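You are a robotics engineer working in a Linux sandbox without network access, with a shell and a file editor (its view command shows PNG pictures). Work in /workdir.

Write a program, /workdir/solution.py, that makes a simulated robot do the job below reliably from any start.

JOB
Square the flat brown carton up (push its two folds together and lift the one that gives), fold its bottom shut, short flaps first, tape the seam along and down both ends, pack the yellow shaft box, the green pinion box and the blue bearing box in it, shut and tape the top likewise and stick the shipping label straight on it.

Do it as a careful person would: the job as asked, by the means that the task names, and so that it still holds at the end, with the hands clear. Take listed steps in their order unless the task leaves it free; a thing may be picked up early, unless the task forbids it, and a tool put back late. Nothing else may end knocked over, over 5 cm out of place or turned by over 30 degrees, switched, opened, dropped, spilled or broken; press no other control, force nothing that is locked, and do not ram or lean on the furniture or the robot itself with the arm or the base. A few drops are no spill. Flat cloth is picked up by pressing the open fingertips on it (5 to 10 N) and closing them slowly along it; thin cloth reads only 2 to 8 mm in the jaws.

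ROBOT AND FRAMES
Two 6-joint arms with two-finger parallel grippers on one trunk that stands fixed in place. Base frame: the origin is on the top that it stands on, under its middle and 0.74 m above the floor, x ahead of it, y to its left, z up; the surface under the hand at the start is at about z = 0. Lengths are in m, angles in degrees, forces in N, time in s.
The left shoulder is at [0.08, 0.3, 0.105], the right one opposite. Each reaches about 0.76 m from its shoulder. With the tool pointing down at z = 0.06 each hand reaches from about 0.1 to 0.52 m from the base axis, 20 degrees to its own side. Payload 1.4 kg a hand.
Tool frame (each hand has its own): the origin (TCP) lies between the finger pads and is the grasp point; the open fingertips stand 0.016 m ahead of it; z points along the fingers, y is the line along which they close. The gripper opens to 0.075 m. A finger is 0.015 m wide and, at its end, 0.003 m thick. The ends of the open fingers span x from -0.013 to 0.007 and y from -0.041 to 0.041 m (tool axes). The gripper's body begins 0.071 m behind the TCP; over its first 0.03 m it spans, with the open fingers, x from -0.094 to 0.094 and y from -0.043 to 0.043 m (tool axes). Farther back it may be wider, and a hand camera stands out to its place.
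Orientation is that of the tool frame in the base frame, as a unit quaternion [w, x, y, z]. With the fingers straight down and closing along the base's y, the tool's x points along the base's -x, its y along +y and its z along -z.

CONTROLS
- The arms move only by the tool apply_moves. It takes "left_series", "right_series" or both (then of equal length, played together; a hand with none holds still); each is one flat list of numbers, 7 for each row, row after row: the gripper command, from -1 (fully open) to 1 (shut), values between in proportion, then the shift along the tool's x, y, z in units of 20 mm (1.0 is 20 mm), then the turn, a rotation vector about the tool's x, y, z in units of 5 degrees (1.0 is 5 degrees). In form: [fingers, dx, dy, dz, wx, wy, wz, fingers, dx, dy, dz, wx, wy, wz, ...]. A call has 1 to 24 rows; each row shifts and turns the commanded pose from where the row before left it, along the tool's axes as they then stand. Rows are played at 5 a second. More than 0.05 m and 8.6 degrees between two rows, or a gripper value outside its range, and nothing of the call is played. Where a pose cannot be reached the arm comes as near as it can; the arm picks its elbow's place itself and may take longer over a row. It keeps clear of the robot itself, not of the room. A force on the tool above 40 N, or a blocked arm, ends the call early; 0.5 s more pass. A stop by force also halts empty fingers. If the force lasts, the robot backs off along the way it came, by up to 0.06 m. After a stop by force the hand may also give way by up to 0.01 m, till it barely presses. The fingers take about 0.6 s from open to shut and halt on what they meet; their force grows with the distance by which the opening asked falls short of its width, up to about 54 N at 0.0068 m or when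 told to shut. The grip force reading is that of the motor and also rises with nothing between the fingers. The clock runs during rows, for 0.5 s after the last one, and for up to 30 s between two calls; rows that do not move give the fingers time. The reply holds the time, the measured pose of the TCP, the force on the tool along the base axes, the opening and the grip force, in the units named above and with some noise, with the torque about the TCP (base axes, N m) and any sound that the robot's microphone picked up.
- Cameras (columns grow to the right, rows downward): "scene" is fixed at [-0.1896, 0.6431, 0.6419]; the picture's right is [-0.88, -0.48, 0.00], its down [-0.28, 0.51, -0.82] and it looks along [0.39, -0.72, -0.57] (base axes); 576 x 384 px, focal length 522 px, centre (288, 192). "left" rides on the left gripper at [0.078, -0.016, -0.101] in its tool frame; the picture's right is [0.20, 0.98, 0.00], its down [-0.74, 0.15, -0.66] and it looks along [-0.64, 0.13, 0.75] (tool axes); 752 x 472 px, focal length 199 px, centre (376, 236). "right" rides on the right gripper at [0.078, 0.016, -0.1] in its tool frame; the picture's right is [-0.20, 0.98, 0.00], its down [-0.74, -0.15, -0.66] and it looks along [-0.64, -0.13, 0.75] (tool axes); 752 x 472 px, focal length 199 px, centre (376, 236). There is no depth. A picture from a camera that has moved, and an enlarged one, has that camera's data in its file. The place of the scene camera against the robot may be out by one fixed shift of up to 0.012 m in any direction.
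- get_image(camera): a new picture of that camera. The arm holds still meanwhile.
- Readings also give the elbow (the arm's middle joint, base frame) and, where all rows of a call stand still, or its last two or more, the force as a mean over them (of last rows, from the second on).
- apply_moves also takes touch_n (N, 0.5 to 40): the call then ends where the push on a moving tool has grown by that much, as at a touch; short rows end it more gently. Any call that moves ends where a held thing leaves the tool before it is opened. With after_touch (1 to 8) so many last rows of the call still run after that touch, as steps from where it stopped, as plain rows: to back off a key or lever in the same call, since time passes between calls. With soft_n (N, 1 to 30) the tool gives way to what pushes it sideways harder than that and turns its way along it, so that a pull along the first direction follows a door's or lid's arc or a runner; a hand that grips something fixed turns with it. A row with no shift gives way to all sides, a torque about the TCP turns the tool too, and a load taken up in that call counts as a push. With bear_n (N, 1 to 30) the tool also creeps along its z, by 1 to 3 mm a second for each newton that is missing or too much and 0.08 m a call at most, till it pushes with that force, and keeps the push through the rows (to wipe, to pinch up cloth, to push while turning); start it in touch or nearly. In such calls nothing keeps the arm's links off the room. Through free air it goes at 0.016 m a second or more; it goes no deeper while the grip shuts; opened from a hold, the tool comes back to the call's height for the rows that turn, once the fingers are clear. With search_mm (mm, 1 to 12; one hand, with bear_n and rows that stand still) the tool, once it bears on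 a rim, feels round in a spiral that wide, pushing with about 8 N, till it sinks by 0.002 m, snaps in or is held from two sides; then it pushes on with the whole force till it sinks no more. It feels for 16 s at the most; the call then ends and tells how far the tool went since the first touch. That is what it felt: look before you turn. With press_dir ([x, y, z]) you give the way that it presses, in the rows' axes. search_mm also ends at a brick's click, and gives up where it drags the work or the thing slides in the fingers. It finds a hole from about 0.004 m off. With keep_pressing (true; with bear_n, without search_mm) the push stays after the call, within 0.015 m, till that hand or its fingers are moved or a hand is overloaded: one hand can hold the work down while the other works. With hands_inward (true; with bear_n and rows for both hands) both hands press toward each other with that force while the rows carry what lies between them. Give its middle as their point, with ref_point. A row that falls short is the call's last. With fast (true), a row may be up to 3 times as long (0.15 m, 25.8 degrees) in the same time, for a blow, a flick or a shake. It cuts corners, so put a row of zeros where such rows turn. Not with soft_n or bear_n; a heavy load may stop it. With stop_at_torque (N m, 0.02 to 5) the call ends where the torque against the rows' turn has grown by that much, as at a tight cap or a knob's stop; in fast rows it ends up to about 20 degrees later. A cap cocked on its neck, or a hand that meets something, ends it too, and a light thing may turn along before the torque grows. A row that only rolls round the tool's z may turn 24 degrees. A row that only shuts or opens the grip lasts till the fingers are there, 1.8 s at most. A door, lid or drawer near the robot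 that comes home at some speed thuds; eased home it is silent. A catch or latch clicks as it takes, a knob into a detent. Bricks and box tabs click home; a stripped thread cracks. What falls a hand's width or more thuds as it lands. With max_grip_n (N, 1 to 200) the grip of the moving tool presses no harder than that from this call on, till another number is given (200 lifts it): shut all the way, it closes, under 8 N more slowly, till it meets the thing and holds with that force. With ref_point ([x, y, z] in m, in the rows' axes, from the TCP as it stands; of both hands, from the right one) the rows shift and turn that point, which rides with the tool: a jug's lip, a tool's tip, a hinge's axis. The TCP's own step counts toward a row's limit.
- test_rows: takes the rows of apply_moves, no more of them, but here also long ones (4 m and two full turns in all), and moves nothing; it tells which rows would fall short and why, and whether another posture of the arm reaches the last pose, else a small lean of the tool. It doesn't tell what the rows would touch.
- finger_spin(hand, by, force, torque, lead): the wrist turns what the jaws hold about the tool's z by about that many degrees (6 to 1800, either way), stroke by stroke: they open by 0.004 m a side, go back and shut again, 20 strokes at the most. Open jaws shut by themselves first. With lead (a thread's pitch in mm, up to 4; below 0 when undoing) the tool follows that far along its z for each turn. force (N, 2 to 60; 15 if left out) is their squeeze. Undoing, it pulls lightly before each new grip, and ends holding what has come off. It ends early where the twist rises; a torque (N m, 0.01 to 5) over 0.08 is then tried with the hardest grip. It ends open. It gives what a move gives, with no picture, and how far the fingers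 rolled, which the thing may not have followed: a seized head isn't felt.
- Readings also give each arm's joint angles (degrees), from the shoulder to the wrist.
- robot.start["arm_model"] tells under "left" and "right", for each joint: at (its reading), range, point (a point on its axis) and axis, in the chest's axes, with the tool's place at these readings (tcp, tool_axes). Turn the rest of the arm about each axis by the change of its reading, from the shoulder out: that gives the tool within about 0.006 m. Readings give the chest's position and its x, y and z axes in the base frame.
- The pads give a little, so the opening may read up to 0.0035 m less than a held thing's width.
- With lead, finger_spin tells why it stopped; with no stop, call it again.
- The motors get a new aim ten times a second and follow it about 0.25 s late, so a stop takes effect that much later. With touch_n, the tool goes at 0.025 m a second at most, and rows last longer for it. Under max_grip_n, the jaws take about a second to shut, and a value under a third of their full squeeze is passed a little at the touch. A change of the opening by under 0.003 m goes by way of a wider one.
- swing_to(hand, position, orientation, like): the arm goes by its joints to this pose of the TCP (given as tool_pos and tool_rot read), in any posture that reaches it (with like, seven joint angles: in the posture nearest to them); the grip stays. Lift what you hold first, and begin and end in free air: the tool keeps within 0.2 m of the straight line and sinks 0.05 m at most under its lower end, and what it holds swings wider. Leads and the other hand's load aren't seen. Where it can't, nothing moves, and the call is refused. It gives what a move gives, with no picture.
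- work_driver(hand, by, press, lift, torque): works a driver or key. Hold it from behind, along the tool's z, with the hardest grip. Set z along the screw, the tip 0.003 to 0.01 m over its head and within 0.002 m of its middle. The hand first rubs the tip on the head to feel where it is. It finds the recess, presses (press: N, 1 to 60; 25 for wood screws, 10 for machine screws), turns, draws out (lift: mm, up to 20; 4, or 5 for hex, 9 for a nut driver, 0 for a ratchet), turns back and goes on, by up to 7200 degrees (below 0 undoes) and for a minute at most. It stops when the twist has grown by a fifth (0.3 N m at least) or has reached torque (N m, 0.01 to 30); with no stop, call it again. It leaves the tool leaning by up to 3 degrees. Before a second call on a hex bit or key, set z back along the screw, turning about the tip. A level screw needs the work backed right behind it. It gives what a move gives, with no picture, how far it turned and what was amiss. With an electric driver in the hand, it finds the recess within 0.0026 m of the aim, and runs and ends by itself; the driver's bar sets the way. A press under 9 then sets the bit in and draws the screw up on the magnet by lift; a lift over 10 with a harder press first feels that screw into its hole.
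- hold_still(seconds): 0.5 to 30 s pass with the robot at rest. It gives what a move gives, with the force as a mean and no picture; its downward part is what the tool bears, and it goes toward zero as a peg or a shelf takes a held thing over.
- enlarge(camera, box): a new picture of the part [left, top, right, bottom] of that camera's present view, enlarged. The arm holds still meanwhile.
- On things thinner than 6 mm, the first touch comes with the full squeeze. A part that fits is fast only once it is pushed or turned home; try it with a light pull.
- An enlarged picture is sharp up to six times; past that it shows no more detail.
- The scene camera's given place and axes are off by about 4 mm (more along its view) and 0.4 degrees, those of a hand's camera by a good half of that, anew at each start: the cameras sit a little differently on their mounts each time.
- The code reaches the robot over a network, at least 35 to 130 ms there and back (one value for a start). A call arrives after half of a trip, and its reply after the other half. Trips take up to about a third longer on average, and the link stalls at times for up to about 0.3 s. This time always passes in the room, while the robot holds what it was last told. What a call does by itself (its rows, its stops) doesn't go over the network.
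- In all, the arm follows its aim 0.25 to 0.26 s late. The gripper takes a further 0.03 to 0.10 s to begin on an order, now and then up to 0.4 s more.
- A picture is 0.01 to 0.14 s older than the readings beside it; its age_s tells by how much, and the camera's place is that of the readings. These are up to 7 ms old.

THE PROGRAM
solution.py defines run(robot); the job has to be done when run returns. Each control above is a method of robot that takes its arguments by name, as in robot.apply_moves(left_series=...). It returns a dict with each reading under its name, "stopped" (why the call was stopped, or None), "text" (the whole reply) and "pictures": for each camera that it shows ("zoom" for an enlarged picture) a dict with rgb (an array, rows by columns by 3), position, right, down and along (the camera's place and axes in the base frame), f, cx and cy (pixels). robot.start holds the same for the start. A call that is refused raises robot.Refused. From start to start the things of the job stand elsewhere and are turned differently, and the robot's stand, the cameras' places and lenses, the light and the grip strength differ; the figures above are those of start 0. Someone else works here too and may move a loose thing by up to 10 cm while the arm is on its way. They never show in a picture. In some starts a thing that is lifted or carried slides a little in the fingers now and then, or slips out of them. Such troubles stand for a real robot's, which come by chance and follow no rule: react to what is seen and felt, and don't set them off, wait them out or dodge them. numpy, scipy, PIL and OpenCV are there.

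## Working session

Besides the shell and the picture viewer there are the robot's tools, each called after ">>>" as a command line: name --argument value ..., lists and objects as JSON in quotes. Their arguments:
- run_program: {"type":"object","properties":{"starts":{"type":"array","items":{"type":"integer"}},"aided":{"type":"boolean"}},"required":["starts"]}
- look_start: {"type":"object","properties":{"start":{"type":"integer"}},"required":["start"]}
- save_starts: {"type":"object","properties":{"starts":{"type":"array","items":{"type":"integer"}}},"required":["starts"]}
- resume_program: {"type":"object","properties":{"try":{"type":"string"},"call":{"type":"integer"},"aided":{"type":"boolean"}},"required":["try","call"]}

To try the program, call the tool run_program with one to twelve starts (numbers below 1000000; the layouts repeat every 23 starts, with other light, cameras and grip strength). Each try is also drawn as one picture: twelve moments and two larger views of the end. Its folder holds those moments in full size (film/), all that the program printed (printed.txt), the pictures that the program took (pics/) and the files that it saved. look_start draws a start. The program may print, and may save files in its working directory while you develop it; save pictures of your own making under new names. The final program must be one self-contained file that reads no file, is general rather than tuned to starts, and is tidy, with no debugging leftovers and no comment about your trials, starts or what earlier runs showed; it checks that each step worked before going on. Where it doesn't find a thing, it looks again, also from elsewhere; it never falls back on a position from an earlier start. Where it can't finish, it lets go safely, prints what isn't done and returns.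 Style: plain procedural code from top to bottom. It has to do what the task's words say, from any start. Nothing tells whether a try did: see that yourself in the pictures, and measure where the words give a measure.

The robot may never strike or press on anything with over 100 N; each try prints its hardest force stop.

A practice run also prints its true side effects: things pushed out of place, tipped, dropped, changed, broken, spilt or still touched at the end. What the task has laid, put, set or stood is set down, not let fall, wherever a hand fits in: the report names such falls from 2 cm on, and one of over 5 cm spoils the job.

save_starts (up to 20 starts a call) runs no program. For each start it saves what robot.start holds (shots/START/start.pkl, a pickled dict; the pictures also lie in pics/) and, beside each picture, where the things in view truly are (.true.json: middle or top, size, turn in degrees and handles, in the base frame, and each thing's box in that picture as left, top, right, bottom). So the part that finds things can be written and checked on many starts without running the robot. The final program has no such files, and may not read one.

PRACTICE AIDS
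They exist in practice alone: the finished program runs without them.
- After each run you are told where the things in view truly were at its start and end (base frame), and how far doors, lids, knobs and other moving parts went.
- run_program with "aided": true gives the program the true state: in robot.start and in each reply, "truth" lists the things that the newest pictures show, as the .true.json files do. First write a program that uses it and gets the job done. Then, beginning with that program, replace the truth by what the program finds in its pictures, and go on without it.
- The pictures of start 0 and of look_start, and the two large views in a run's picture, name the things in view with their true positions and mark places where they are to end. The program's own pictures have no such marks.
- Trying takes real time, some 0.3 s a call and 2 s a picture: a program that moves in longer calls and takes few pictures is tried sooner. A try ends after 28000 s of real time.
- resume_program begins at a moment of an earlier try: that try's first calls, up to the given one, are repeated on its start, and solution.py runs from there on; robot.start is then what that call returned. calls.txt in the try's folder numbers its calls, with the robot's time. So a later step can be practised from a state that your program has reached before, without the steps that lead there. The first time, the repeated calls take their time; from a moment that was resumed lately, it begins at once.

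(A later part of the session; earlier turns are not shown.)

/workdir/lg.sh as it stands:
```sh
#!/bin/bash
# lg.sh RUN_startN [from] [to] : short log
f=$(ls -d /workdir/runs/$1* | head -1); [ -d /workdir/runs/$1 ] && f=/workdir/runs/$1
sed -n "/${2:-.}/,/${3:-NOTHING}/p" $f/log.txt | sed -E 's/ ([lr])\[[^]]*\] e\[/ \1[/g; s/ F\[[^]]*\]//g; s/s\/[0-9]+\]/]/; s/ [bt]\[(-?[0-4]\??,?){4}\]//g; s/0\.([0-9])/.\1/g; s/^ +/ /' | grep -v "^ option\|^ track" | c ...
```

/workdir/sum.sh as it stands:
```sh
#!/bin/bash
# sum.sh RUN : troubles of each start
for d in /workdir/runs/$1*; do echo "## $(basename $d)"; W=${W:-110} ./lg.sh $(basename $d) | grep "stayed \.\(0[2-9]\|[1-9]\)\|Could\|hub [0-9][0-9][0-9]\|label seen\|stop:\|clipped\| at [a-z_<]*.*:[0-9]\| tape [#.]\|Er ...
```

```bash
cd /workdir && ./sum.sh 073 && wc -l src/*.py && cat parts.txt
```

```text
## 073_start69
TEXT 124 left hand out of reach, approached as far as the arm can: row 5 (row 5: the arm would meet the robot;stop: out of reach, approached as far as the arm can: row 5 (row 5: the arm would meet the robot's body; shor;hub 125 2936 2623 1716;tape #+;stop: (left hand): the force on the tool passed its limit at 43 N (the readings are from af;Could not fold the top shut: a hand met something at the flaps.;at fold_shut:2126 crease_long_flaps:1543 bend:1484;stop: (left hand): the force on the tool passed its limit at 40 N (the readings are from af;Could not fold the top shut: a hand met something at the flaps.;at fold_shut:2126 crease_long_flaps:1543 bend:1484;stop: (left hand): the force on the tool passed its limit at 40 N (the readings are from af;Could not fold the top shut: a hand met something at the flaps.;at fold_shut:2126 crease_long_flaps:1543 bend:1484;Not done: fold the top shut, tape the top, stick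 the label on, put things back;

## 073_start70
TEXT 195 the left upper arm leant on something, up to 5 N;TEXT 196 the left upper arm leant on something, up to 5 N;2  tape #+;label seen [ 92. 106.] [103.  79.] .0 8144;Done.;

## 073_start71
TEXT 129 left hand out of reach, approached as far as the arm can: row 4 (row 4: the arm would meet the robot;stop: out of reach, approached as far as the arm can: row 4 (row 4: the arm would meet the robot's body; shor;2  tape #+;label seen [ 99. 120.] [102.  70.] .0 7235;Done.;

## 073_start72
tape #+.#+;TEXT 556 right hand out of reach, approached as far as the arm can: row 1 (row 1: the arm would meet the robo;stop: out of reach, approached as far as the arm can: row 1 (row 1: the arm would meet the robot's body; shor;stop: (left hand): the arm was blocked;tape #+.#+..#+;label seen [ 94. 110.] [ 77. 101.] .0 7769;Done.;

## 073_start73
tape #########......#...#+;2  tape #+;label seen [100. 114.] [ 76. 100.] -.9 7635;Done.;

## 073_start75
stop: aside -.011;tape .#+.#+;tape #+;label seen [102. 100.] [ 77. 101.] .0 7935;Done.;

## 073_start77
tape #+.#+.#+;tape #+;label seen [ 99. 105.] [ 77. 102.] -2.7 7836;Done.;

## 073_start81
Could not stand it bottom up: the hands have no room.;at stand_bottom_up:2300 turn_over:1447 bring:1436 carry:1403 squeeze_plan:1396 best_pair:729;Could not stand it bottom up: the hands have no room.;at stand_bottom_up:2300 turn_over:1447 bring:1436 carry:1403 squeeze_plan:1396 best_pair:729;2  tape #+;label seen [100. 115.] [102.  79.] .0 8057;Done.;

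## 073_start82
hub 785 2801 1865 1770;2  tape #+;label seen [112. 102.] [ 77. 101.] -2.1 7728;Done.;

## 073_start86
2  tape #+;label seen [101. 101.] [ 78. 103.] -1.3 8013;Done.;

## 073_start88
stop: aside -.011;TEXT 372 right hand out of reach, approached as far as the arm can: row 1 (row 1: the arm would meet the othe;stop: out of reach, approached as far as the arm can: row 1 (row 1: the arm would meet the other arm; short b;stop: aside -.011;stop: aside .022;stop: aside -.033;Could not tape the bottom: the tape does not take.;at tape_seam:2109 with_gun:2066 lay_tape:2050 stick:1998;tape #+;stop: aside -.011;stop: aside .022;stop: aside -.033;Could not tape the top: the tape does not take.;at tape_seam:2109 with_gun:2066 lay_tape:2038 stick:1998;tape #+;label seen [ 98. 102.] [102.  77.] 1.8 7864;Done.;

## 073_start91
2  tape #+.#+;label seen [102. 105.] [98. 75.] .0 7378;Done.;

    40 src/aid.py
    90 src/calibrate.py
   204 src/carton.py
   126 src/dbg.py
    28 src/dbgtail.py
   132 src/fit.py
   181 src/kin.py
    98 src/label.py
    73 src/main.py
   419 src/motion.py
    92 src/pictures.py
    63 src/room.py
   298 src/see.py
   130 src/shapes.py
   303 src/steps.py
   282 src/tape.py
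  2559 total
src/kin.py src/shapes.py src/motion.py src/pictures.py src/calibrate.py src/fit.py src/see.py src/carton.py src/steps.py src/tape.py src/label.py src/room.py src/main.py
```

```bash
cd /workdir && cat lg.sh sum.sh mk.sh && ls && ls -d *073* 2>/dev/null; find / -maxdepth 3 -name "*073_start69*" 2>/dev/null
```

```text
#!/bin/bash
# lg.sh RUN_startN [from] [to] : short log
f=$(ls -d /workdir/runs/$1* | head -1); [ -d /workdir/runs/$1 ] && f=/workdir/runs/$1
sed -n "/${2:-.}/,/${3:-NOTHING}/p" $f/log.txt | sed -E 's/ ([lr])\[[^]]*\] e\[/ \1[/g; s/ F\[[^]]*\]//g; s/s\/[0-9]+\]/]/; s/ [bt]\[(-?[0-4]\??,?){4}\]//g; s/0\.([0-9])/.\1/g; s/^ +/ /' | grep -v "^ option\|^ track" | cut -c1-${W:-130}
#!/bin/bash
# sum.sh RUN : troubles of each start
for d in /workdir/runs/$1*; do echo "## $(basename $d)"; W=${W:-110} ./lg.sh $(basename $d) | grep "stayed \.\(0[2-9]\|[1-9]\)\|Could\|hub [0-9][0-9][0-9]\|label seen\|stop:\|clipped\| at [a-z_<]*.*:[0-9]\| tape [#.]\|Error\|File\|Done\|Not done\|TEXT" | sed -E 's/#{12,}/#+/g; s/stopped in row [0-9]+ //; s/; the commanded.*//' | uniq -c | sed 's/^ *1 //; s/^ *//' | tr '\n' ';' | cut -c1-${C:-1100}; echo; done
#!/bin/bash
# usage: mk.sh exp.py [run call] -> solution.py = lib + debug + experiment (+ state saved at that call)
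cd /workdir
cat $(cat parts.txt) src/dbg.py "$1" src/dbgtail.py > solution.py
if [ -n "$2" ]; then python3 - "$2" "$3" >> solution.py <<'P'
import sys,glob,pickle,base64,zlib
s=pickle.load(open(sorted(glob.glob(f'runs/{sys.argv[1]}*/snaps.pkl'))[-1],'rb'))[int(sys.argv[2])]
print('SAVED =',repr(base64.b64encode(zlib.compress(s)).decode()))
P
fi
python3 -c "import ast;ast.parse(open('/workdir/solution.py').read())"
date +%T
cal.py
cal058.pkl
dr.sh
dry.py
ed.py
exp
fitarm.py
fitk.py
lg.sh
mk.sh
off.py
parts.txt
pics
pr.sh
runs
sheet.py
shots
solution.py
sq.py
src
start0
sum.sh
t.py
tl.sh
v
/workdir/runs/073_start69
```

```bash
cd /workdir && cat src/carton.py src/steps.py src/main.py
```

```text
# ---------------------------------------------------------------- handling the carton

CARTON = {"K": None, "corner": 2.0, "bottom": [0.0] * 4, "top": [0.0] * 4}
END = {"bottom": -1, "top": 1}
WORK, SEAM_HEADING = np.array([0.25, 0.0, 0.0]), 25.0
TAPER, HOLDER = "left", "right"     # As the gun lies, only the left hand can draw it along the seam away from the robot.


def carton_at(**changes):
    return carton_blocks(**{**CARTON, **changes})


def set_carton(**changes):
    CARTON.update(changes)
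    WORLD["carton"] = carton_at()


def upper_end():
    return "top" if CARTON["K"][2, 2] > 0 else "bottom"


def on_table(K, height=0.0, **changes):
    lowest = min(T[2, 3] - np.abs(T[2, :3]) @ half for T, half in carton_at(K=K, **changes))
    return shifted(K, (height - lowest) * Z)


def facing(K, long):
    """Which of the two long or the two short walls is on each hand's side."""
    k = int(long)
    if (K @ carton_walls(90)[k][0])[1, 0] < 0:
        k += 2
    return {"left": k, "right": (k + 2) % 4}


def squeeze_plan(goal, lift):
    """Both hands' poses before, on and after two walls. To lift, the fingers stand steeply: only their ends have grip."""
    K = CARTON["K"]
    share = np.clip(np.arange(-2, 9) / 6, 0, 1)
    path = np.array([K, K] + [on_table(blend(K, goal, s), lift) for s in share[2:-2]] + [goal, goal])
    tilts = np.linspace(-1, 1, 9) * (32 if lift else 72)
    toward, first, last = grid(np.arange(0, 360, 10), tilts, tilts)
    apart = np.outer([0.025] + [0] * 9 + [0.025], Z)
    holds = touching(apart, pointing(toward[:, None], first[:, None] + np.outer(last - first, share), 0), -Z, 0.06)
    room = np.array([0, 0.07, 0.036]) - 0.03 * np.abs(np.column_stack([0 * toward, cos(toward), sin(toward)]))
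    handy = sum(T[2, :3] * max(0, 0.12 - T[2, 3]) + T[0, :3] * max(0, 0.3 - T[0, 3]) * (lift > 0) for T in (K, goal))
    options, outward = {}, {}
    for hand, k in facing(path[5], abs(path[5, 1, 1]) > abs(path[5, 1, 0])).items():
        wall = carton_walls(CARTON["corner"])[k][0]
        spots = pose(X * CARD / 2 + np.clip(handy @ wall[:3, :3], -room, room), frame(X, Y))
        options[hand], outward[hand] = path @ wall @ spots[:, None] @ holds, (path @ wall)[:, :3, 0]
    extra = (0.3 if lift else 0.8) * sin(toward) ** 4 + (first / 90) ** 4 + (last / 90) ** 4 + ((last - first) / 80) ** 2
    return best_pair(options, 0.06, [carton_at(K=T) for T in path], dict.fromkeys(SIDE, extra)), outward


def carry(goal):
    """Take the carton between both hands and slide it to another pose, or lift it if it is to be tipped."""
    goal = on_table(goal)
    lift = 0.015 if goal[2, :3] @ CARTON["K"][2, :3] < 0.9 else 0.0
    tracks, outward = squeeze_plan(goal, lift)
    for hand in SIDE:
        GRIP[hand] = 0.06
        travel(hand, tracks[hand][0])
    carton_stayed()
    pressed = {hand: [pressing(hand, shifted(T, -0.004 * out), (at(T, TIP), -6 * out)) for T, out in zip(tracks[hand], outward[hand])]
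               for hand in SIDE}
    move({hand: [tracks[hand][1], pressed[hand][1]] for hand in SIDE}, 0.06)
    sh("squeeze")  # DBG
    move({hand: pressed[hand][2:6] for hand in SIDE}, 0.06, 22)
    sh("half")  # DBG
    move({hand: pressed[hand][6:-1] for hand in SIDE}, 0.06, 22)
    sh("carried")  # DBG
    move({hand: tracks[hand][-2:] for hand in SIDE}, 0.06)
    set_carton(K=goal)


def level_pose(yaw):
    """The carton the same way up as it is, in the work place and with its length along a heading."""
    K = CARTON["K"]
    return pose(WORK, rot(Z, yaw + 180 * round((bearing(K[:3, 0]) - yaw) / 180)) @ rot(X, 0 if K[2, 2] > 0 else 180))


def bring(goal, within=0.015):
    """Carry the carton to a pose, until it is seen to stand there."""
    for _ in range(4):
        before = CARTON["K"]
        distance, angle = gap(before, on_table(goal))
        if distance < within and angle < 400 * within:
            return
        try:
            carry(goal)
        except NoRoom:
            carry(shifted(goal, 0.02 * X))
        see_carton((before, CARTON["corner"]))
        sh("brought", [])  # DBG
        if CARTON["K"][2, :3] @ goal[2, :3] < 0.9:
            break
    raise Trouble("the carton did not go where it should")


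def turn_over(*poses):
    """Bring the carton to one pose after the other, from the one that has the same side up as it has now."""
    for K in poses[np.argmax([K[2, :3] @ CARTON["K"][2, :3] for K in poses]):]:
        bring(K)


def hinge_frame(k):
    """An upper flap's hinge: x outward, z along the open flap."""
    end, (T, _, height) = upper_end(), carton_walls(CARTON["corner"])[k]
    return CARTON["K"] @ T @ pose(END[end] * height / 2 * Z, rot(X, 0 if end == "top" else 180))


def flaps_at(angles):
    """The carton's blocks when some of the upper flaps, given by number, stand at other angles."""
    end = upper_end()
    return carton_at(**{end: [angles.get(k, now) for k, now in enumerate(CARTON[end])]})


def flap_options(hinge, angles):
    """Ways to bend a flap with shut fingers: poses before it and on it, their cost, and the forces needed."""
    askew, tilt, raising, roll = grid(np.arange(-90, 91, 10), np.arange(20, 61, 5), (0, 15), np.arange(-45, 46, 15))
    F = hinge @ pose(R=rot(Y, -angles))
    F[0] = F[0] @ pose(0.025 * X)
    axes = pointing((bearing(-hinge[:3, 0]) + askew)[:, None], tilt[:, None] - np.outer(raising, angles / 135), roll[:, None])
    pushes = -np.interp(angles, (0, 30, 90), (1, 4, 4.5))[:, None] * F[:, :3, 0]
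    return touching((F @ [CARD / 2, 0, 0.072, 1])[:, :3], axes, -F[:, :3, 0], 0.0), (askew / 100) ** 2 + (roll / 100) ** 2, pushes


def sweep(first, last, count=10):
    return np.array([first, *np.linspace(first, last, count)])


def approach(tracks):
    for hand, track in tracks.items():
        GRIP[hand] = 0.0
        travel(hand, track[0])


def bend(tracks, pushes, seconds):
    if move({hand: [pressing(hand, T, (at(T, TIP), push)) for T, push in zip(track, pushes[hand])][1:] for hand, track in tracks.items()}, 0.08):
        raise Trouble("a hand met something at the flaps")
    pause(seconds)
    sh("bent")  # DBG


def push_flap(hand, k, angles):
    """Bend one flap and let it spring back."""
    ways, cost, push = flap_options(hinge_frame(k), angles)
    track = best_option(hand, ways, 0.0, [flaps_at({k: a}) for a in angles], [body_now(OTHER[hand])] * len(angles), cost)
    approach({hand: track})
    bend({hand: track}, {hand: push}, 3)
    go(hand, track[-2:0:-1])


def crease_short_flaps():
    """Bend both in so far that they spring back to level.

    Over the packed boxes the far one can't go that far. It is held down until a long flap leans over it."""
    flaps, side = facing(CARTON["K"], False), facing(CARTON["K"], True)[HOLDER]
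    packed = upper_end() == "top"
    angles = {TAPER: sweep(0, 133 if packed else 148), HOLDER: sweep(0, 148)}
    options, extra, pushes = {}, {}, {}
    for hand in SIDE:
        options[hand], extra[hand], pushes[hand] = flap_options(hinge_frame(flaps[hand]) @ pose(0.025 * packed * Y), angles[hand])
    if packed:
        extra[TAPER] = extra[TAPER] + awkwardness(TAPER, options[TAPER][:, -1:], 0.0, [flaps_at({side: 50, flaps[TAPER]: 140})])
    tracks = best_pair(options, 0.0, [flaps_at({flaps[TAPER]: a, flaps[HOLDER]: b}) for a, b in zip(angles[TAPER], angles[HOLDER])], extra)
    approach(tracks)
    carton_stayed()
    bend(tracks, pushes, 4)
    if packed:
        low = tracks[TAPER][-1]
        move({HOLDER: tracks[HOLDER][-2:3:-1], TAPER: [pressing(TAPER, low, (at(low, TIP), -9 * Z))] * 6}, 0.12)
        set_carton(top=[{flaps[TAPER]: 133, flaps[HOLDER]: 88}.get(k, 0) for k in range(4)])
        sh("held")  # DBG
        push_flap(HOLDER, side, sweep(0, 50, 4))
        tracks = {TAPER: np.array([*tracks[TAPER], low])}
    move({hand: track[-2:3:-1] for hand, track in tracks.items()}, 0.12)
    sh("free")  # DBG
    set_carton(**{upper_end(): [28 * (packed and k == side) if k % 2 else 88 for k in range(4)]})


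def crease_long_flaps():
    """Bend both down flat; they spring back half way.

    One that already leans in goes first. It then holds the short flaps and the carton down for the other one."""
    flaps = facing(CARTON["K"], True)
    now = {hand: CARTON[upper_end()][k] for hand, k in flaps.items()}
    angles = {hand: sweep(min(now[hand], 25), 90, 7) for hand in SIDE}
    second, first = sorted(SIDE, key=now.get)
    if now[first] > now[second] + 15:
        angles = {first: np.append(angles[first], [90] * 7), second: np.insert(angles[second], 1, [angles[second][0]] * 7)}
    options, extra, pushes = {}, {}, {}
    for hand in SIDE:
        options[hand], extra[hand], pushes[hand] = flap_options(hinge_frame(flaps[hand]), angles[hand])
    pushes[first][8:] *= 2.3
    tracks = best_pair(options, 0.0, [flaps_at({flaps["left"]: a, flaps["right"]: b}) for a, b in zip(angles["left"], angles["right"])], extra)
    approach(tracks)
    carton_stayed()
    bend(tracks, pushes, 4)
    move({first: tracks[first][6:1:-1], second: tracks[second][-2:-7:-1]}, 0.12)
    sh("free")  # DBG
    set_carton(**{upper_end(): [88, 50, 88, 50]})


# ---------------------------------------------------------------- the small boxes

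def box_holds(name, tilts):
    """The tool's poses from above, in a box's frame, that take it across its width, and the cost of each."""
    length, _, height = BOXES[name]
    reach = (length - 0.053) / 2 if length > 0.07 else 0.014
    turn, tilt, along = grid(range(0, 360, 180 if length > 0.07 else 90), tilts, np.linspace(-reach, reach, 5) if len(tilts) > 1 else 0)
    level = np.maximum(0.005 + np.abs(tilt) / 9000, height - 0.024) - height / 2
    return placing(np.outer(along, X) + np.outer(level, Z), pointing(turn, tilt, 0)), np.abs(tilt) / 150 + 8 * (along / length) ** 2


def box_balls(name, held):
    length, width, height = BOXES[name]
    ends = np.array([length - height, 0, 0]) / 2
    rows = [string_of(-ends + y * Y, ends + y * Y, 0.55 * height, 3) for y in ((height - width) / 2, (width - height) / 2)]
    return carried(held, np.vstack(rows))


def choose_hold(name, places, tilts):
    """How to hold a box, and at which of some places it can then be set down."""
    hand, (holds, cost) = STATE["packer"], box_holds(name, tilts)
    starts, ends = PLACE[name] @ holds, np.array(places)[:, None] @ holds
    cost = cost + awkwardness(hand, np.stack([starts, shifted(starts, 0.04 * Z)], 1), GRIP[hand], [carton_at()] * 2, but=("carton", name))
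    cost = cost + awkwardness(hand, ends.reshape(-1, 1, 4, 4), BOXES[name][1], [carton_at()], but=("carton", name)).reshape(len(places), -1)
    for k in np.argsort(cost.min(0)):
        print("   pick", name, k, cost[:, k].min().round(2)) if cost[:, k].min() < 6 else 0  # DBG
        if cost[:, k].min() < 6 and allowed(hand, [raised(hand, starts[k], 0.06), starts[k]]):
            return holds[k], places[cost[:, k].argmin()]
    raise NoRoom(f"the hand can't get at the {name}")


def pick_box(name, places, tilts):
    """Take a box so that it can be set down at one of the places. Returns that place and the tool's pose on the box."""
    hand, (length, width, _) = STATE["packer"], BOXES[name]
    GRIP[hand] = min(0.075, width + 0.024)
    for _ in range(4):
        held, place = choose_hold(name, places, tilts)
        planned = PLACE[name] @ held
        travel(hand, raised(hand, planned, 0.06))
        if still_there(name, hand):
            break
    else:
        raise Trouble(f"the {name} can't be made out")
    alike = PLACE[name] @ pose(R=rot(Z, range(0, 360, 180 if length > 0.07 else 90)))
    hold = min(alike @ held, key=lambda T: gap(T, planned)[1])
    go(hand, [shifted(hold, 0.035 * Z), hold], 0.08)
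    jaws(hand, 0.0, max_grip_n=30)
    if abs(opening(hand) - width) > 0.008:
        raise Slipped(f"the {name} is not in the fingers")
    carrying(hand, box_balls(name, inv(held)))
    STATE["picked"] = name, hold @ inv(held), held
    del WORLD[name]
    go(hand, raised(hand, hold, 0.06))
    return place, held


def lost(name, hand):
    """Open the hand that has missed or lost a thing, and find that again."""
    below = tool(hand)[:3, 3] * (1, 1, 0)
    carrying(hand)
    set_aim(hand, tool(hand))
    jaws(hand, 0.075)
    if AIM[hand][2, 3] < 0.07:
        go(hand, raised(hand, AIM[hand], 0.06))
    search(name, hand, below)


def set_box_down(name, place, held, over=0.05, slide=np.zeros(3)):
    """Come down from a height, at last along the box's own lean, slide a bit and let go."""
    hand, end, lean = STATE["packer"], place @ held, place[:3, 2] * (1, 1, 0)
    way = [raised(hand, shifted(end, min(height - 0.012, 0.05) * lean - slide), height) for height in np.linspace(over, 0.012, 1 + int(over / 0.03))]
    travel(hand, way[0])
    if over > HEIGHT:
        carton_stayed()
    if go(hand, way[1:], 0.1) and tool(hand)[2, 3] > end[2, 3] + 0.02:
        go(hand, way[0])
        raise Trouble(f"the {name} met something on its way down")
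    sh("low", [hand])  # DBG
    go(hand, shifted(end, -0.002 * Z), 0.04)
    jaws(hand, BOXES[name][1] + 0.01)
    carrying(hand)
    put(name, place)
    go(hand, way[::-1])


def move_box(name, places, tilts, *descent):
    """Carry a box to one of the places."""
    hand = STATE["packer"]
    for _ in range(4):
        try:
            set_box_down(name, *pick_box(name, places, tilts), *descent)
            print("   set", name, PLACE[name][:3, 3].round(3), {k: v for k, v in truth().get(name, {}).items() if k in ("centre", "yaw", "tilt")})  # DBG
            return
        except Slipped:
            lost(name, hand)
    raise Trouble(f"the {name} could not be moved")


# For each box: its place along and across the carton, its lean, the fingers' tilt, and how far it slides along the floor.
PACKING = ((0.035, 0.046, 10, 13, 0.018), (0.085, -0.03, -13, 34, 0.03), (0.018, -0.03, -13, 13, 0.0))


def outline(T, size):
    x, y = grid(np.linspace(-0.5, 0.5, 7) * size[0], np.linspace(-0.5, 0.5, 3) * size[1])
    return carried(T, np.column_stack([x, y, 0 * x, 0 * x]))


def set_aside(name):
    """Move a box to a free spot in front of the packing arm."""
    side, size = SIDE[STATE["packer"]], BOXES[name]
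    xs, yaws = ((0.255,), (0, 180)) if size[0] > 0.07 else ((0.215, 0.287, 0.36), (0, 90, 180, 270))
    spots = [flat_pose(x, side * y, yaw, size[2] / 2) for x, y, yaw in zip(*grid(xs, (0.23, 0.308, 0.345, 0.38), yaws))]
    spots = [T for T in spots if (inv(STATE["edge"]) @ T)[0, 3] < -0.022]
    room = np.array([min(0.014, off_blocks(outline(T, size), things(name))) + 0.1 * side * T[1, 3] for T in spots])
    move_box(name, [T for T, r in zip(spots, room) if r > room.max() - 0.002], np.linspace(-30, 30, 9))


def floor_frame():
    return seam_frame() @ pose((CARD - HEIGHT) * Z)


def is_packed(name):
    return np.all(np.abs(at(inv(floor_frame()), PLACE[name][:3, 3]))[:2] < (LENGTH / 2, WIDTH / 2))


def look_inside():
    """Make sure that each box shows in the carton."""
    hand, floor = STATE["packer"], floor_frame()
    picture = look(hand, at(floor, 0.36 * Z), floor[:3, 3])
    inside = sampled(picture, at(floor, np.stack(np.meshgrid(np.arange(-0.115, 0.115, 0.002), np.arange(-0.08, 0.08, 0.002), 0.025), -1)[:, :, 0]))
    for name, (length, width, _) in BOXES.items():
        share = np.count_nonzero(inside["colours"] & LOOKS[name][1][0][1]) * 0.002 ** 2 / (length * width)
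        print("   inside", name, round(share, 2))  # DBG
        if share < 0.1:
            search(name, hand, floor[:3, 3])
            if not is_packed(name):
                STATE["packed"].remove(name)
                raise Trouble(f"the {name} is not in the carton")
            del WORLD[name]


def pack():
    """The long box goes along one wall and the two small ones along the other; the hand leans off the wall."""
    bring(level_pose(SEAM_HEADING))
    for name, (x, y, lean, tilt, slide) in zip(BOXES, PACKING):
        if name in STATE["packed"]:
            continue
        floor = floor_frame()
        place = floor @ pose((x, y, BOXES[name][2] / 2 + abs(lean) / 2500), rot(X, lean))
        how = place @ pose(R=rot(Z, range(0, 360, 180 if BOXES[name][0] > 0.07 else 90))), [tilt], 0.21, slide * floor[:3, 0]
        try:
            move_box(name, *how)
        except NoRoom:
            set_aside(name)
            move_box(name, *how)
        STATE["packed"].add(name)
        del WORLD[name]
    look_inside()


# ---------------------------------------------------------------- squaring the carton up

def lying_frame():
    """On the table under the wall that the carton lies on, x toward the fold that rises."""
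    x, y, _ = carton_at()[1][0][:3, 3]
    return flat_pose(x, y, bearing(CARTON["K"][:3, 0]))


def slide_flat(start, goal, spots, blocks_at=None):
    """Slide a flat thing to another pose under two fingertips. For each hand there are some spots on it to choose from."""
    path = np.array([blend(start, goal, s) for s in (0, 0, 0.25, 0.5, 0.75, 1, 1)])
    options, extra = {}, {}
    for hand in SIDE:
        k, toward, tilt, roll = grid(range(len(spots[hand])), np.arange(0, 360, 20), (10, 20, 30, 40), (-90, -45, 0, 45, 90))
        on_it = path @ placing(spots[hand][k], pointing(toward, tilt, roll))[:, None]
        options[hand] = shifted(on_it, np.outer((0.03, 0, 0, 0, 0, 0, 0.03), Z))
        extra[hand], GRIP[hand] = tilt / 200 - np.linalg.norm(spots[hand][k], axis=1), 0.0
    tracks = best_pair(options, 0.0, blocks_at and [blocks_at(T) for T in path], extra, ("carton", LEAFLET) if blocks_at else ("carton",))
    for hand in SIDE:
        travel(hand, tracks[hand][0])
    carton_stayed()
    for hand in SIDE:
        tracks[hand] = shifted(tracks[hand], feel(hand, tracks[hand][1], -Z))
    ways = {hand: unit(track[-1, :3, 3] - track[0, :3, 3]) for hand, track in tracks.items()}
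    move({hand: [pressing(hand, T, (at(T, TIP), -6 * Z + 3 * ways[hand] * (k > 0))) for k, T in enumerate(track[1:-1])]
          for hand, track in tracks.items()}, 0.06)
    sh("dragged")  # DBG
    move({hand: track[-2:] for hand, track in tracks.items()})


def short_of_feeder():
    """How far back the flat carton has to lie, so that the hand at its far fold stays clear of the label's feeder."""
    hand, along = STATE["pusher"], lying_pose()[:3, 0]
    T = placing(at(lying_pose(), (LENGTH / 2 + WIDTH + 0.017) * X) + 0.007 * Z, pointing(bearing(-along), 25, 90 * SIDE[hand]))
    gripper = np.vstack([finger_balls(0), palm_balls(hand)])
    return max(np.arange(0, 0.11, 0.015), key=lambda back: min(0.025, off_blocks(carried(shifted(T, -back * along), gripper), WORLD[LABEL])))


def draw_to_middle():
    """Slide the flat carton to where both hands reach its folds."""
    pusher, goal = STATE["pusher"], lying_pose() @ pose((0.005 - short_of_feeder()) * X, rot(X, 90))
    spots = {pusher: np.column_stack(grid((0.11, 0.15, 0.19), (-0.03, 0.03), 0.013)),
             OTHER[pusher]: np.column_stack(grid((-0.09, -0.06), (-0.03, 0.03), 0.013))}
    for _ in range(5):
        C, before = lying_frame(), CARTON["K"]
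        if gap(C, goal)[0] < 0.02 and gap(C, goal)[1] < 4:
            return
        slide_flat(C, goal, spots)
        set_carton(K=goal @ inv(C) @ before)
        see_carton((blend(before, CARTON["K"], 0.6), 2))
    raise Trouble("the flat carton does not slide")


def sheared(corner):
    """The lying carton's pose at another corner angle."""
    return CARTON["K"] @ carton_walls(CARTON["corner"])[1][0] @ inv(carton_walls(corner)[1][0])


def set_on_fold(hand, T, along):
    """The flat carton only gives when the fingers' edge pushes on its upper layer. Returns the shift of T that gets it there."""
    down = feel(hand, shifted(T, 0.012 * along), -Z, 0.006, 0.024) + 0.006 * Z
    wanted = at(tool(hand), TIP)[2] + 0.0076
    for _ in range(4):
        shift = down + feel(hand, shifted(T, down), -along, 0.012, 0.04)
        go(hand, pressing(hand, shifted(T, shift), (at(T, TIP) + shift, -5 * along)), 0.06)
        miss = wanted - at(tool(hand), TIP)[2]
        print(f"   edge {10.1 - 1000 * miss:.1f}")  # DBG
        if abs(miss) < 0.0012:
            break
        down = down + 0.8 * miss * Z
    return shift


def push_folds_together(seconds):
    """Stop one fold with a hand, push the other one up and over, and hold the corners bent past square for a while.

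    A carton that lies short of the work place is slid there on the way."""
    pusher, stopper = STATE["pusher"], OTHER[STATE["pusher"]]
    C, corner = lying_frame(), CARTON["corner"]
    along, flat = C[:3, 0], corner < 15
    angles = np.array([2, 5, 10, 20, 32, 45, 60, 75, 90, 105, 118, 130])
    angles = angles if flat else np.array([corner - 10, corner - 5, *angles[angles > corner]])
    radius = WIDTH + (0.002 if flat else -0.008)
    folds = at(C, np.column_stack([LENGTH / 2 + radius * cos(angles), 0 * angles, CARD + radius * sin(angles)]))
    ways = unit(at(C, (-LENGTH / 2, 0, 0)) - folds)
    pushes = np.interp(angles, *(((2, 5, 10, 60, 90, 135), (5, 7, 10, 10, 7, 5)) if flat else ((corner, 135), (0, 5))))[:, None] * ways
    slide = flat * short_of_feeder() * along
    folds[-4:] += slide
    askew, tilt, lean, roll = grid((-10, 0, 10), np.arange(-10, 31, 5), np.arange(-30, 31, 10), (-90, 90))
    axes = rot(along, lean) @ pointing(bearing(-along) + askew, tilt, roll)
    options = placing((folds + 0.003 * along)[:, None], axes, TIP - 0.003 * Z)
    extra = [((tilt - np.interp(a, (10, 75), (25, 0))) / (6 + a / 4)) ** 2 + (lean / (10 + a)) ** 2 + (askew / 30) ** 2 for a in angles]
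    track = options[range(len(angles)), best_track(pusher, shifted(options, 0.01 * (Z + along)), 0.0, extra)]
    stops = placing(at(C, (-0.133, 0, 0.002)), pointing(bearing(along) + np.array([5, 13]) * SIDE[stopper], [22, 46], 90 * SIDE[stopper]))

    approach({stopper: [shifted(stops[0], 0.04 * Z - 0.01 * along)], pusher: [shifted(track[0], 0.012 * along + 0.04 * flat * Z)]})
    carton_stayed()
    stops = shifted(stops, feel(stopper, stops[0], -Z) - 0.004 * Z + np.outer((0, 1), slide))
    go(stopper, stops[0])
    if flat:
        track = shifted(track, set_on_fold(pusher, track[0], along))
    else:
        track[2:] = shifted(track[2:], -0.012 * along)
    pressed = np.array([pressing(pusher, T, (at(T, TIP), push)) for T, push in zip(track, pushes)])
    sh("in")  # DBG
    for k, T in enumerate(pressed[:-4]):
        go(pusher, T, 0.06)
        sh("up", [pusher])  # DBG
        if lag(pusher) @ along > 0.065:
            go(pusher, [*pressed[k::-1], shifted(track[0], 0.012 * along)], 0.06)
            raise Trouble("the flat carton does not give")
    # Fingers that are pushed along the table wedge against it, so they are raised for this.
    clear = [pressing(stopper, T, (at(T, TIP), 4 * flat * along)) for T in shifted(stops, 0.009 * Z)]
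    move({pusher: pressed[[-5, -4, -4]], stopper: [*clear, stops[1]]}, 0.07)
    sh("90")  # DBG
    go(pusher, pressed[-3:], 0.1)
    pause(seconds)
    sh("136")  # DBG
    go(pusher, shifted(tool(pusher), np.outer((0, 0.04, 0.11), along) + np.outer((0, 0.04, 0.08), Z)), 0.06)
    nudge(stopper, 0.05 * Z - 0.04 * along)
    others = [(sheared(angle), angle) for angle in (2, 50)]
    set_carton(K=shifted(sheared(85), slide - 0.01 * along), corner=85)
    see_carton(*others)
    sh("rest", [])  # DBG


def lying_pose():
    return pose(WORK, rot(Z, 90 * SIDE[STATE["pusher"]])) @ pose(0.03 * X, rot(X, -90))


def square_up():
    """The card springs back, but less each time that it is bent."""
    for _ in range(8):
        if CARTON["corner"] > 86:
            return
        if CARTON["corner"] < 15:
            draw_to_middle()
        elif gap(on_table(lying_pose()), sheared(90))[0] > 0.04 or gap(lying_pose(), CARTON["K"])[1] > 10:
            bring(lying_pose())
        push_folds_together(np.clip(0.6 * (84 - CARTON["corner"]), 0.5, 7))
    raise Trouble("the carton does not stay square")


# ---------------------------------------------------------------- the job

def stand_bottom_up():
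    if abs(CARTON["K"][2, 1]) > 0.9:
        square_up()
    turn_over(lying_pose(), lying_pose() @ pose(-0.03 * X, rot(X, -90)))


def stand_upright():
    """End over end, in two goes; askew in between if the hands have to pass the leaflet."""
    taped = STATE.setdefault("taped", taping_pose())
    R = STATE.setdefault("bottom up", level_pose(0)[:3, :3])
    on_end = pose(WORK + 0.042 * X, rot(Z, -14 * (LEAFLET in PLACE)) @ rot(Y, 90) @ R)
    turn_over(taped, on_end, pose(WORK, rot(Z, SEAM_HEADING) @ rot(Y, 180) @ R))


def let_go():
    """Take the hands off the work and put down what they hold."""
    draw_back()
    if "gun rest" in STATE:
        with_gun(STATE["gun hand"])
    if len(LOAD[STATE["packer"]]):
        set_box_down(*STATE["picked"])
    for hand in SIDE:
        travel(hand, rest_pose(hand))


STEPS = [("find the things", survey),
         ("make room", make_room),
         ("square the carton up", square_up),
         ("stand it bottom up", stand_bottom_up),
         ("fold the bottom shut", fold_shut),
         ("tape the bottom", tape_seam),
         ("stand it upright", stand_upright),
         ("pack the boxes", pack),
         ("fold the top shut", fold_shut),
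         ("tape the top", tape_seam),
         ("stick the label on", stick_label),
         ("put things back", put_things_back)]


def attempt(what, step):
    """Do a step; when it goes wrong, let go, look again and begin it anew. Tells whether it got done."""
    troubles = Trouble, STATE["robot"].Refused
    for tried in range(4):
        try:
            if tried and step is not survey:
                see_carton()
            step()
            return True
        except troubles as trouble:
            print(f"Could not {what}: {trouble}.")
            import traceback; print("      at", *[f"{f.name}:{f.lineno}" for f in traceback.extract_tb(trouble.__traceback__)][1:])  # DBG
            mark("trouble")  # DBG
            if tried >= STATE.get("patience", 9): return False  # DBG
        try:
            let_go()
        except troubles as trouble:
            print(f"Could not let go: {trouble}.")
    return False


def run(robot):
    connect(robot)
    STATE.update(packer=HOLDER, packed=set())
    for k, (what, step) in enumerate(STEPS):
        if not attempt(what, step):
            print("Not done:", ", ".join(what for what, _ in STEPS[k:]))
            return
        mark(what)  # DBG
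    print("Done.")
```

```bash
cd /workdir && W=170 ./lg.sh 073_start69 "pack" | tail -n +1 | head -150
```

```text
== call 406: pack the boxes
 pair 2097 1439 cost 3.69 .45 room .037
[644] bent: l[-13 -16 23] 4d r[31 30 22] 11d | K[.242 -.002 .052] yaw25 up+z~0 c89 b[90,90,90,90] t[125,5,132,1?]
[646] held: l[14 -25 39] 8d r[-2 1 -1] 1d | K[.242 -.002 .052] yaw25 up+z~0 c89 b[90,90,90?,90] t[126,5,78,1]
[654] bent: l[11 -13 36] 6d r[16 -11 28] 7d | K[.242 .007 .052] yaw23 up+z~0 c88 b[90,90,90,90] t[129,3,79,24]
[658] free: l[-4 -3 4] 0d r[-2 2 1] 1d | K[.241 0. .052] yaw22 up+z~0 c88 b[90,90,90?,90] t[86,-1,78,9]
 carton .95 c87 err [ 4 -1  1] [ 0  0 -1] c-1.1
 flaps [88, 0, 88, 28] [88, 0, 88, 0] 1.3
 carton .63 c89 err [2 1 1] [0 0 0] c1.2
== call 423: flaps
 pair 1082 871 cost .16 .18 room .031
 stop: stopped in row 14 (left hand): the force on the tool passed its limit at 43 N (the readings are from after the stop); the commanded pose is now the measured one
Could not fold the top shut: a hand met something at the flaps.
 at fold_shut:2126 crease_long_flaps:1543 bend:1484
== call 427: trouble
 settle left .012 1.8
 settle right .018 4.3
 carton .96 c89 err [5 2 1] [0 0 0] c.1
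 carton .62 c89 err [5 2 1] [0 0 0] c.1
 pair 1802 231 cost .74 .34 room .186
[694] squeeze: l[-20 9 -12] 6d r[18 -12 -4] 5d | K[.263 -.009 .052] yaw34 up+z~0 c89 b[90?,90?,90?,90?] t[82,2,78,10]
[695] half: l[-17 7 -10] 6d r[16 -12 -7] 5d | K[.253 -.007 .052] yaw30 up+z~0 c89 b[90?,90?,90?,90?] t[82,2,78,10]
[697] carried: l[-16 7 -7] 6d r[11 -10 -7] 4d | K[.242 -.004 .052] yaw25 up+z~0 c89 b[90?,90?,90?,90?] t[82,2,78,10]
 carton .96 c91 err [4 0 1] [0 0 0] c2.3
 carton .58 c91 err [4 0 1] [0 0 0] c2.3
[706] brought: | K[.242 -.004 .052] yaw25 up+z~0 c89 b[90?,90?,90?,90?] t[82,2,78,10]
 pair 1194 870 cost .11 .26 room .029
 stop: stopped in row 13 (left hand): the force on the tool passed its limit at 40 N (the readings are from after the stop); the commanded pose is now the measured one
Could not fold the top shut: a hand met something at the flaps.
 at fold_shut:2126 crease_long_flaps:1543 bend:1484
== call 454: trouble
 settle left .014 3.1
 settle right .010 2.7
 carton .95 c92 err [5 1 1] [0 0 1] c2.4
 carton .63 c92 err [5 1 1] [0 0 1] c2.4
 pair 1802 231 cost .88 .37 room .186
[736] squeeze: l[-22 7 -15] 6d r[19 -12 -5] 5d | K[.264 -.008 .052] yaw37 up+z~0 c90 b[90?,90?,90?,90?] t[78,1,78,10]
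[737] half: l[-21 6 -11] 7d r[14 -11 -8] 4d | K[.254 -.006 .052] yaw32 up+z~0 c90 b[90?,90?,90?,90?] t[78,1,78,10]
[738] carried: l[-19 6 -8] 6d r[10 -10 -7] 4d | K[.243 -.003 .052] yaw26 up+z~0 c90 b[90?,90?,90?,90?] t[78,1,78,10]
 carton .96 c92 err [ 1 -2  1] [0 0 1] c2.4
 carton .64 c92 err [ 1 -2  1] [0 0 1] c2.4
[748] brought: | K[.243 -.002 .052] yaw26 up+z~0 c90 b[90?,90?,90?,90?] t[78,1,78,10]
 pair 956 871 cost .17 .20 room .035
 stop: stopped in row 13 (left hand): the force on the tool passed its limit at 40 N (the readings are from after the stop); the commanded pose is now the measured one
Could not fold the top shut: a hand met something at the flaps.
 at fold_shut:2126 crease_long_flaps:1543 bend:1484
== call 481: trouble
Not done: fold the top shut, tape the top, stick the label on, put things back
== call 481: end
```

```bash
cd /workdir && for d in runs/073* runs/071*; do echo "## $d"; grep " set " $d/log.txt | tail -3 | sed -E 's/ +set //; s/\[[^]]*\] \{/{/' | cut -c1-110; W=150 ./lg.sh $(basename $d) "pack the boxes" "flaps" | grep -m1 "bent:" | sed -E 's/K\[[^]]*\] //; s/up.*b\[[^]]*\]//'; W=150 ./lg.sh $(basename $d) "pack the boxes" "== call.*flaps" | grep -m1 "free:" | sed -E 's/.*t\[/t[/'; done
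```

```text
## runs/073_start69
yellow shaft box {'centre': [0.245, 0.054, 0.024], 'yaw': -157.0, 'tilt': 0}
green pinion box {'centre': [0.332, 0.001, 0.022], 'yaw': 113.0, 'tilt': 0}
blue bearing box {'centre': [0.269, -0.023, 0.015], 'yaw': 114.0, 'tilt': 4}
[644] bent: l[-13 -16 23] 4d r[31 30 22] 11d | yaw25  t[125,5,132,1?]
t[86,-1,78,9]
## runs/073_start70
yellow shaft box {'centre': [0.261, 0.061, 0.024], 'yaw': 25.0, 'tilt': 0}
green pinion box {'centre': [0.337, 0.009, 0.023], 'yaw': 114.0, 'tilt': 0}
blue bearing box {'centre': [0.281, -0.016, 0.016], 'yaw': -66.0, 'tilt': 5}
[586] bent: l[-11 -12 23] 3d r[22 23 14] 6d | yaw-155  t[150,-0?,119,5]
t[88,20,88,1]
## runs/073_start71
yellow shaft box {'centre': [0.259, 0.056, 0.024], 'yaw': -154.0, 'tilt': 0}
green pinion box {'centre': [0.342, 0.006, 0.022], 'yaw': 113.0, 'tilt': 0}
blue bearing box {'centre': [0.281, -0.018, 0.016], 'yaw': -64.0, 'tilt': 5}
[721] bent: l[-10 -12 22] 4d r[22 20 16] 7d | yaw26  t[125,3,149,1?]
t[85,-1,88,25]
## runs/073_start72
yellow shaft box {'centre': [0.258, 0.054, 0.024], 'yaw': -155.0, 'tilt': 0}
green pinion box {'centre': [0.34, 0.003, 0.023], 'yaw': 24.0, 'tilt': 0}
blue bearing box {'centre': [0.276, -0.025, 0.016], 'yaw': 115.0, 'tilt': 4}
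[631] bent: l[-8 -14 23] 4d r[15 14 9] 5d | yaw-154  t[155,0?,122,5]
t[92,22,87,-1]
## runs/073_start73
yellow shaft box {'centre': [0.252, 0.046, 0.024], 'yaw': -157.0, 'tilt': 0}
green pinion box {'centre': [0.322, -0.013, 0.022], 'yaw': -157.0, 'tilt': 0}
blue bearing box {'centre': [0.262, -0.037, 0.014], 'yaw': 112.0, 'tilt': 0}
[696] bent: l[-11 -16 24] 4d r[13 13 17] 6d | yaw-156  t[151,1?,124,6]
t[89,20,85,1]
## runs/073_start75
yellow shaft box {'centre': [0.249, 0.056, 0.024], 'yaw': 24.0, 'tilt': 0}
green pinion box {'centre': [0.331, 0.005, 0.022], 'yaw': -156.0, 'tilt': 0}
blue bearing box {'centre': [0.274, -0.016, 0.016], 'yaw': 115.0, 'tilt': 5}
[597] bent: l[-11 -11 24] 4d r[19 19 15] 6d | yaw-157  t[149,1?,122,4]
t[88,20,88,1]
## runs/073_start77
yellow shaft box {'centre': [0.251, 0.047, 0.024], 'yaw': -155.0, 'tilt': 0}
green pinion box {'centre': [0.334, -0.005, 0.022], 'yaw': -65.0, 'tilt': 0}
blue bearing box {'centre': [0.272, -0.032, 0.016], 'yaw': 115.0, 'tilt': 4}
[580] bent: l[-9 -16 25] 4d r[14 12 15] 4d | yaw-155  t[156,1?,124,7]
t[92,21,88,1]
## runs/073_start81
yellow shaft box {'centre': [0.259, 0.065, 0.024], 'yaw': 27.0, 'tilt': 0}
green pinion box {'centre': [0.342, 0.016, 0.022], 'yaw': -154.0, 'tilt': 0}
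blue bearing box {'centre': [0.273, -0.014, 0.015], 'yaw': 117.0, 'tilt': 4}
[749] bent: l[-16 -9 24] 4d r[22 22 17] 8d | yaw27  t[121,2,148,0]
t[86,1,88,21]
## runs/073_start82
yellow shaft box {'centre': [0.26, 0.049, 0.024], 'yaw': 24.0, 'tilt': 0}
green pinion box {'centre': [0.338, -0.007, 0.022], 'yaw': -68.0, 'tilt': 0}
blue bearing box {'centre': [0.271, -0.035, 0.014], 'yaw': 112.0, 'tilt': 0}
[668] bent: l[-12 -9 24] 3d r[17 16 18] 6d | yaw-156  t[149,1?,122,2]
t[88,19,88,1]
## runs/073_start86
yellow shaft box {'centre': [0.255, 0.046, 0.024], 'yaw': 24.0, 'tilt': 0}
green pinion box {'centre': [0.321, -0.014, 0.022], 'yaw': 23.0, 'tilt': 0}
blue bearing box {'centre': [0.272, -0.024, 0.029], 'yaw': 114.0, 'tilt': 45}
[618] bent: l[-17 -10 26] 3d r[20 17 12] 6d | yaw-156  t[151,1?,119,2]
t[89,22,88,1]
## runs/073_start88
yellow shaft box {'centre': [0.256, 0.052, 0.024], 'yaw': 25.0, 'tilt': 0}
green pinion box {'centre': [0.336, 0.0, 0.022], 'yaw': 114.0, 'tilt': 0}
blue bearing box {'centre': [0.277, -0.025, 0.016], 'yaw': -64.0, 'tilt': 4}
[720] bent: l[-11 -12 20] 4d r[17 14 10] 5d | yaw-154  t[154,0?,123,4]
t[91,24,87,-2]
## runs/073_start91
yellow shaft box {'centre': [0.261, 0.05, 0.024], 'yaw': -156.0, 'tilt': 0}
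green pinion box {'centre': [0.341, -0.004, 0.022], 'yaw': -157.0, 'tilt': 0}
blue bearing box {'centre': [0.277, -0.032, 0.016], 'yaw': -67.0, 'tilt': 4}
[607] bent: l[-9 -15 23] 4d r[19 12 17] 5d | yaw-155  t[151,1?,124,6]
t[89,20,86,0]
## runs/071_start27
yellow shaft box {'centre': [0.259, 0.052, 0.024], 'yaw': -159.0, 'tilt': 0}
green pinion box {'centre': [0.326, -0.005, 0.022], 'yaw': -161.0, 'tilt': 0}
blue bearing box {'centre': [0.267, -0.026, 0.014], 'yaw': 110.0, 'tilt': 0}
[981] bent: l[-9 -16 21] 4d r[14 14 19] 6d | yaw-159  t[149,1?,127,4]
t[88,21,88,1]
## runs/071_start28
yellow shaft box {'centre': [0.256, 0.057, 0.024], 'yaw': 22.0, 'tilt': 0}
green pinion box {'centre': [0.328, -0.001, 0.022], 'yaw': 22.0, 'tilt': 0}
blue bearing box {'centre': [0.271, -0.021, 0.016], 'yaw': 112.0, 'tilt': 5}
[582] bent: l[-13 -12 19] 4d r[12 12 16] 5d | yaw-157  t[151,1?,126,5]
t[89,21,88,-2]
## runs/071_start39
yellow shaft box {'centre': [0.255, 0.049, 0.024], 'yaw': -155.0, 'tilt': 0}
green pinion box {'centre': [0.329, -0.01, 0.022], 'yaw': -157.0, 'tilt': 0}
blue bearing box {'centre': [0.268, -0.036, 0.014], 'yaw': 113.0, 'tilt': 0}
[574] bent: l[-9 -14 22] 5d r[15 11 16] 5d | yaw-153  t[151,1?,125,5]
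t[89,21,82,-1]
## runs/071_start46
yellow shaft box {'centre': [0.256, 0.054, 0.024], 'yaw': -155.0, 'tilt': 0}
green pinion box {'centre': [0.336, 0.003, 0.022], 'yaw': 114.0, 'tilt': 0}
blue bearing box {'centre': [0.274, -0.021, 0.016], 'yaw': 26.0, 'tilt': 5}
[978] bent: l[-11 -13 24] 4d r[21 11 14] 6d | yaw26  t[126,4,150,1?]
t[84,-1,89,21]
## runs/071_start48
yellow shaft box {'centre': [0.256, 0.046, 0.024], 'yaw': -152.0, 'tilt': 0}
green pinion box {'centre': [0.337, -0.002, 0.022], 'yaw': 26.0, 'tilt': 0}
blue bearing box {'centre': [0.279, -0.027, 0.016], 'yaw': -62.0, 'tilt': 5}
[692] bent: l[-14 -16 23] 4d r[24 16 13] 7d | yaw28  t[122,4,149,1?]
t[84,-1,88,22]
## runs/071_start58
yellow shaft box {'centre': [0.256, 0.061, 0.024], 'yaw': 27.0, 'tilt': 0}
green pinion box {'centre': [0.339, 0.013, 0.022], 'yaw': -154.0, 'tilt': 0}
blue bearing box {'centre': [0.272, -0.016, 0.016], 'yaw': 117.0, 'tilt': 4}
[683] bent: l[-13 -11 23] 5d r[23 16 15] 6d | yaw26  t[124,4,150,-0?]
t[85,-1,88,22]
```

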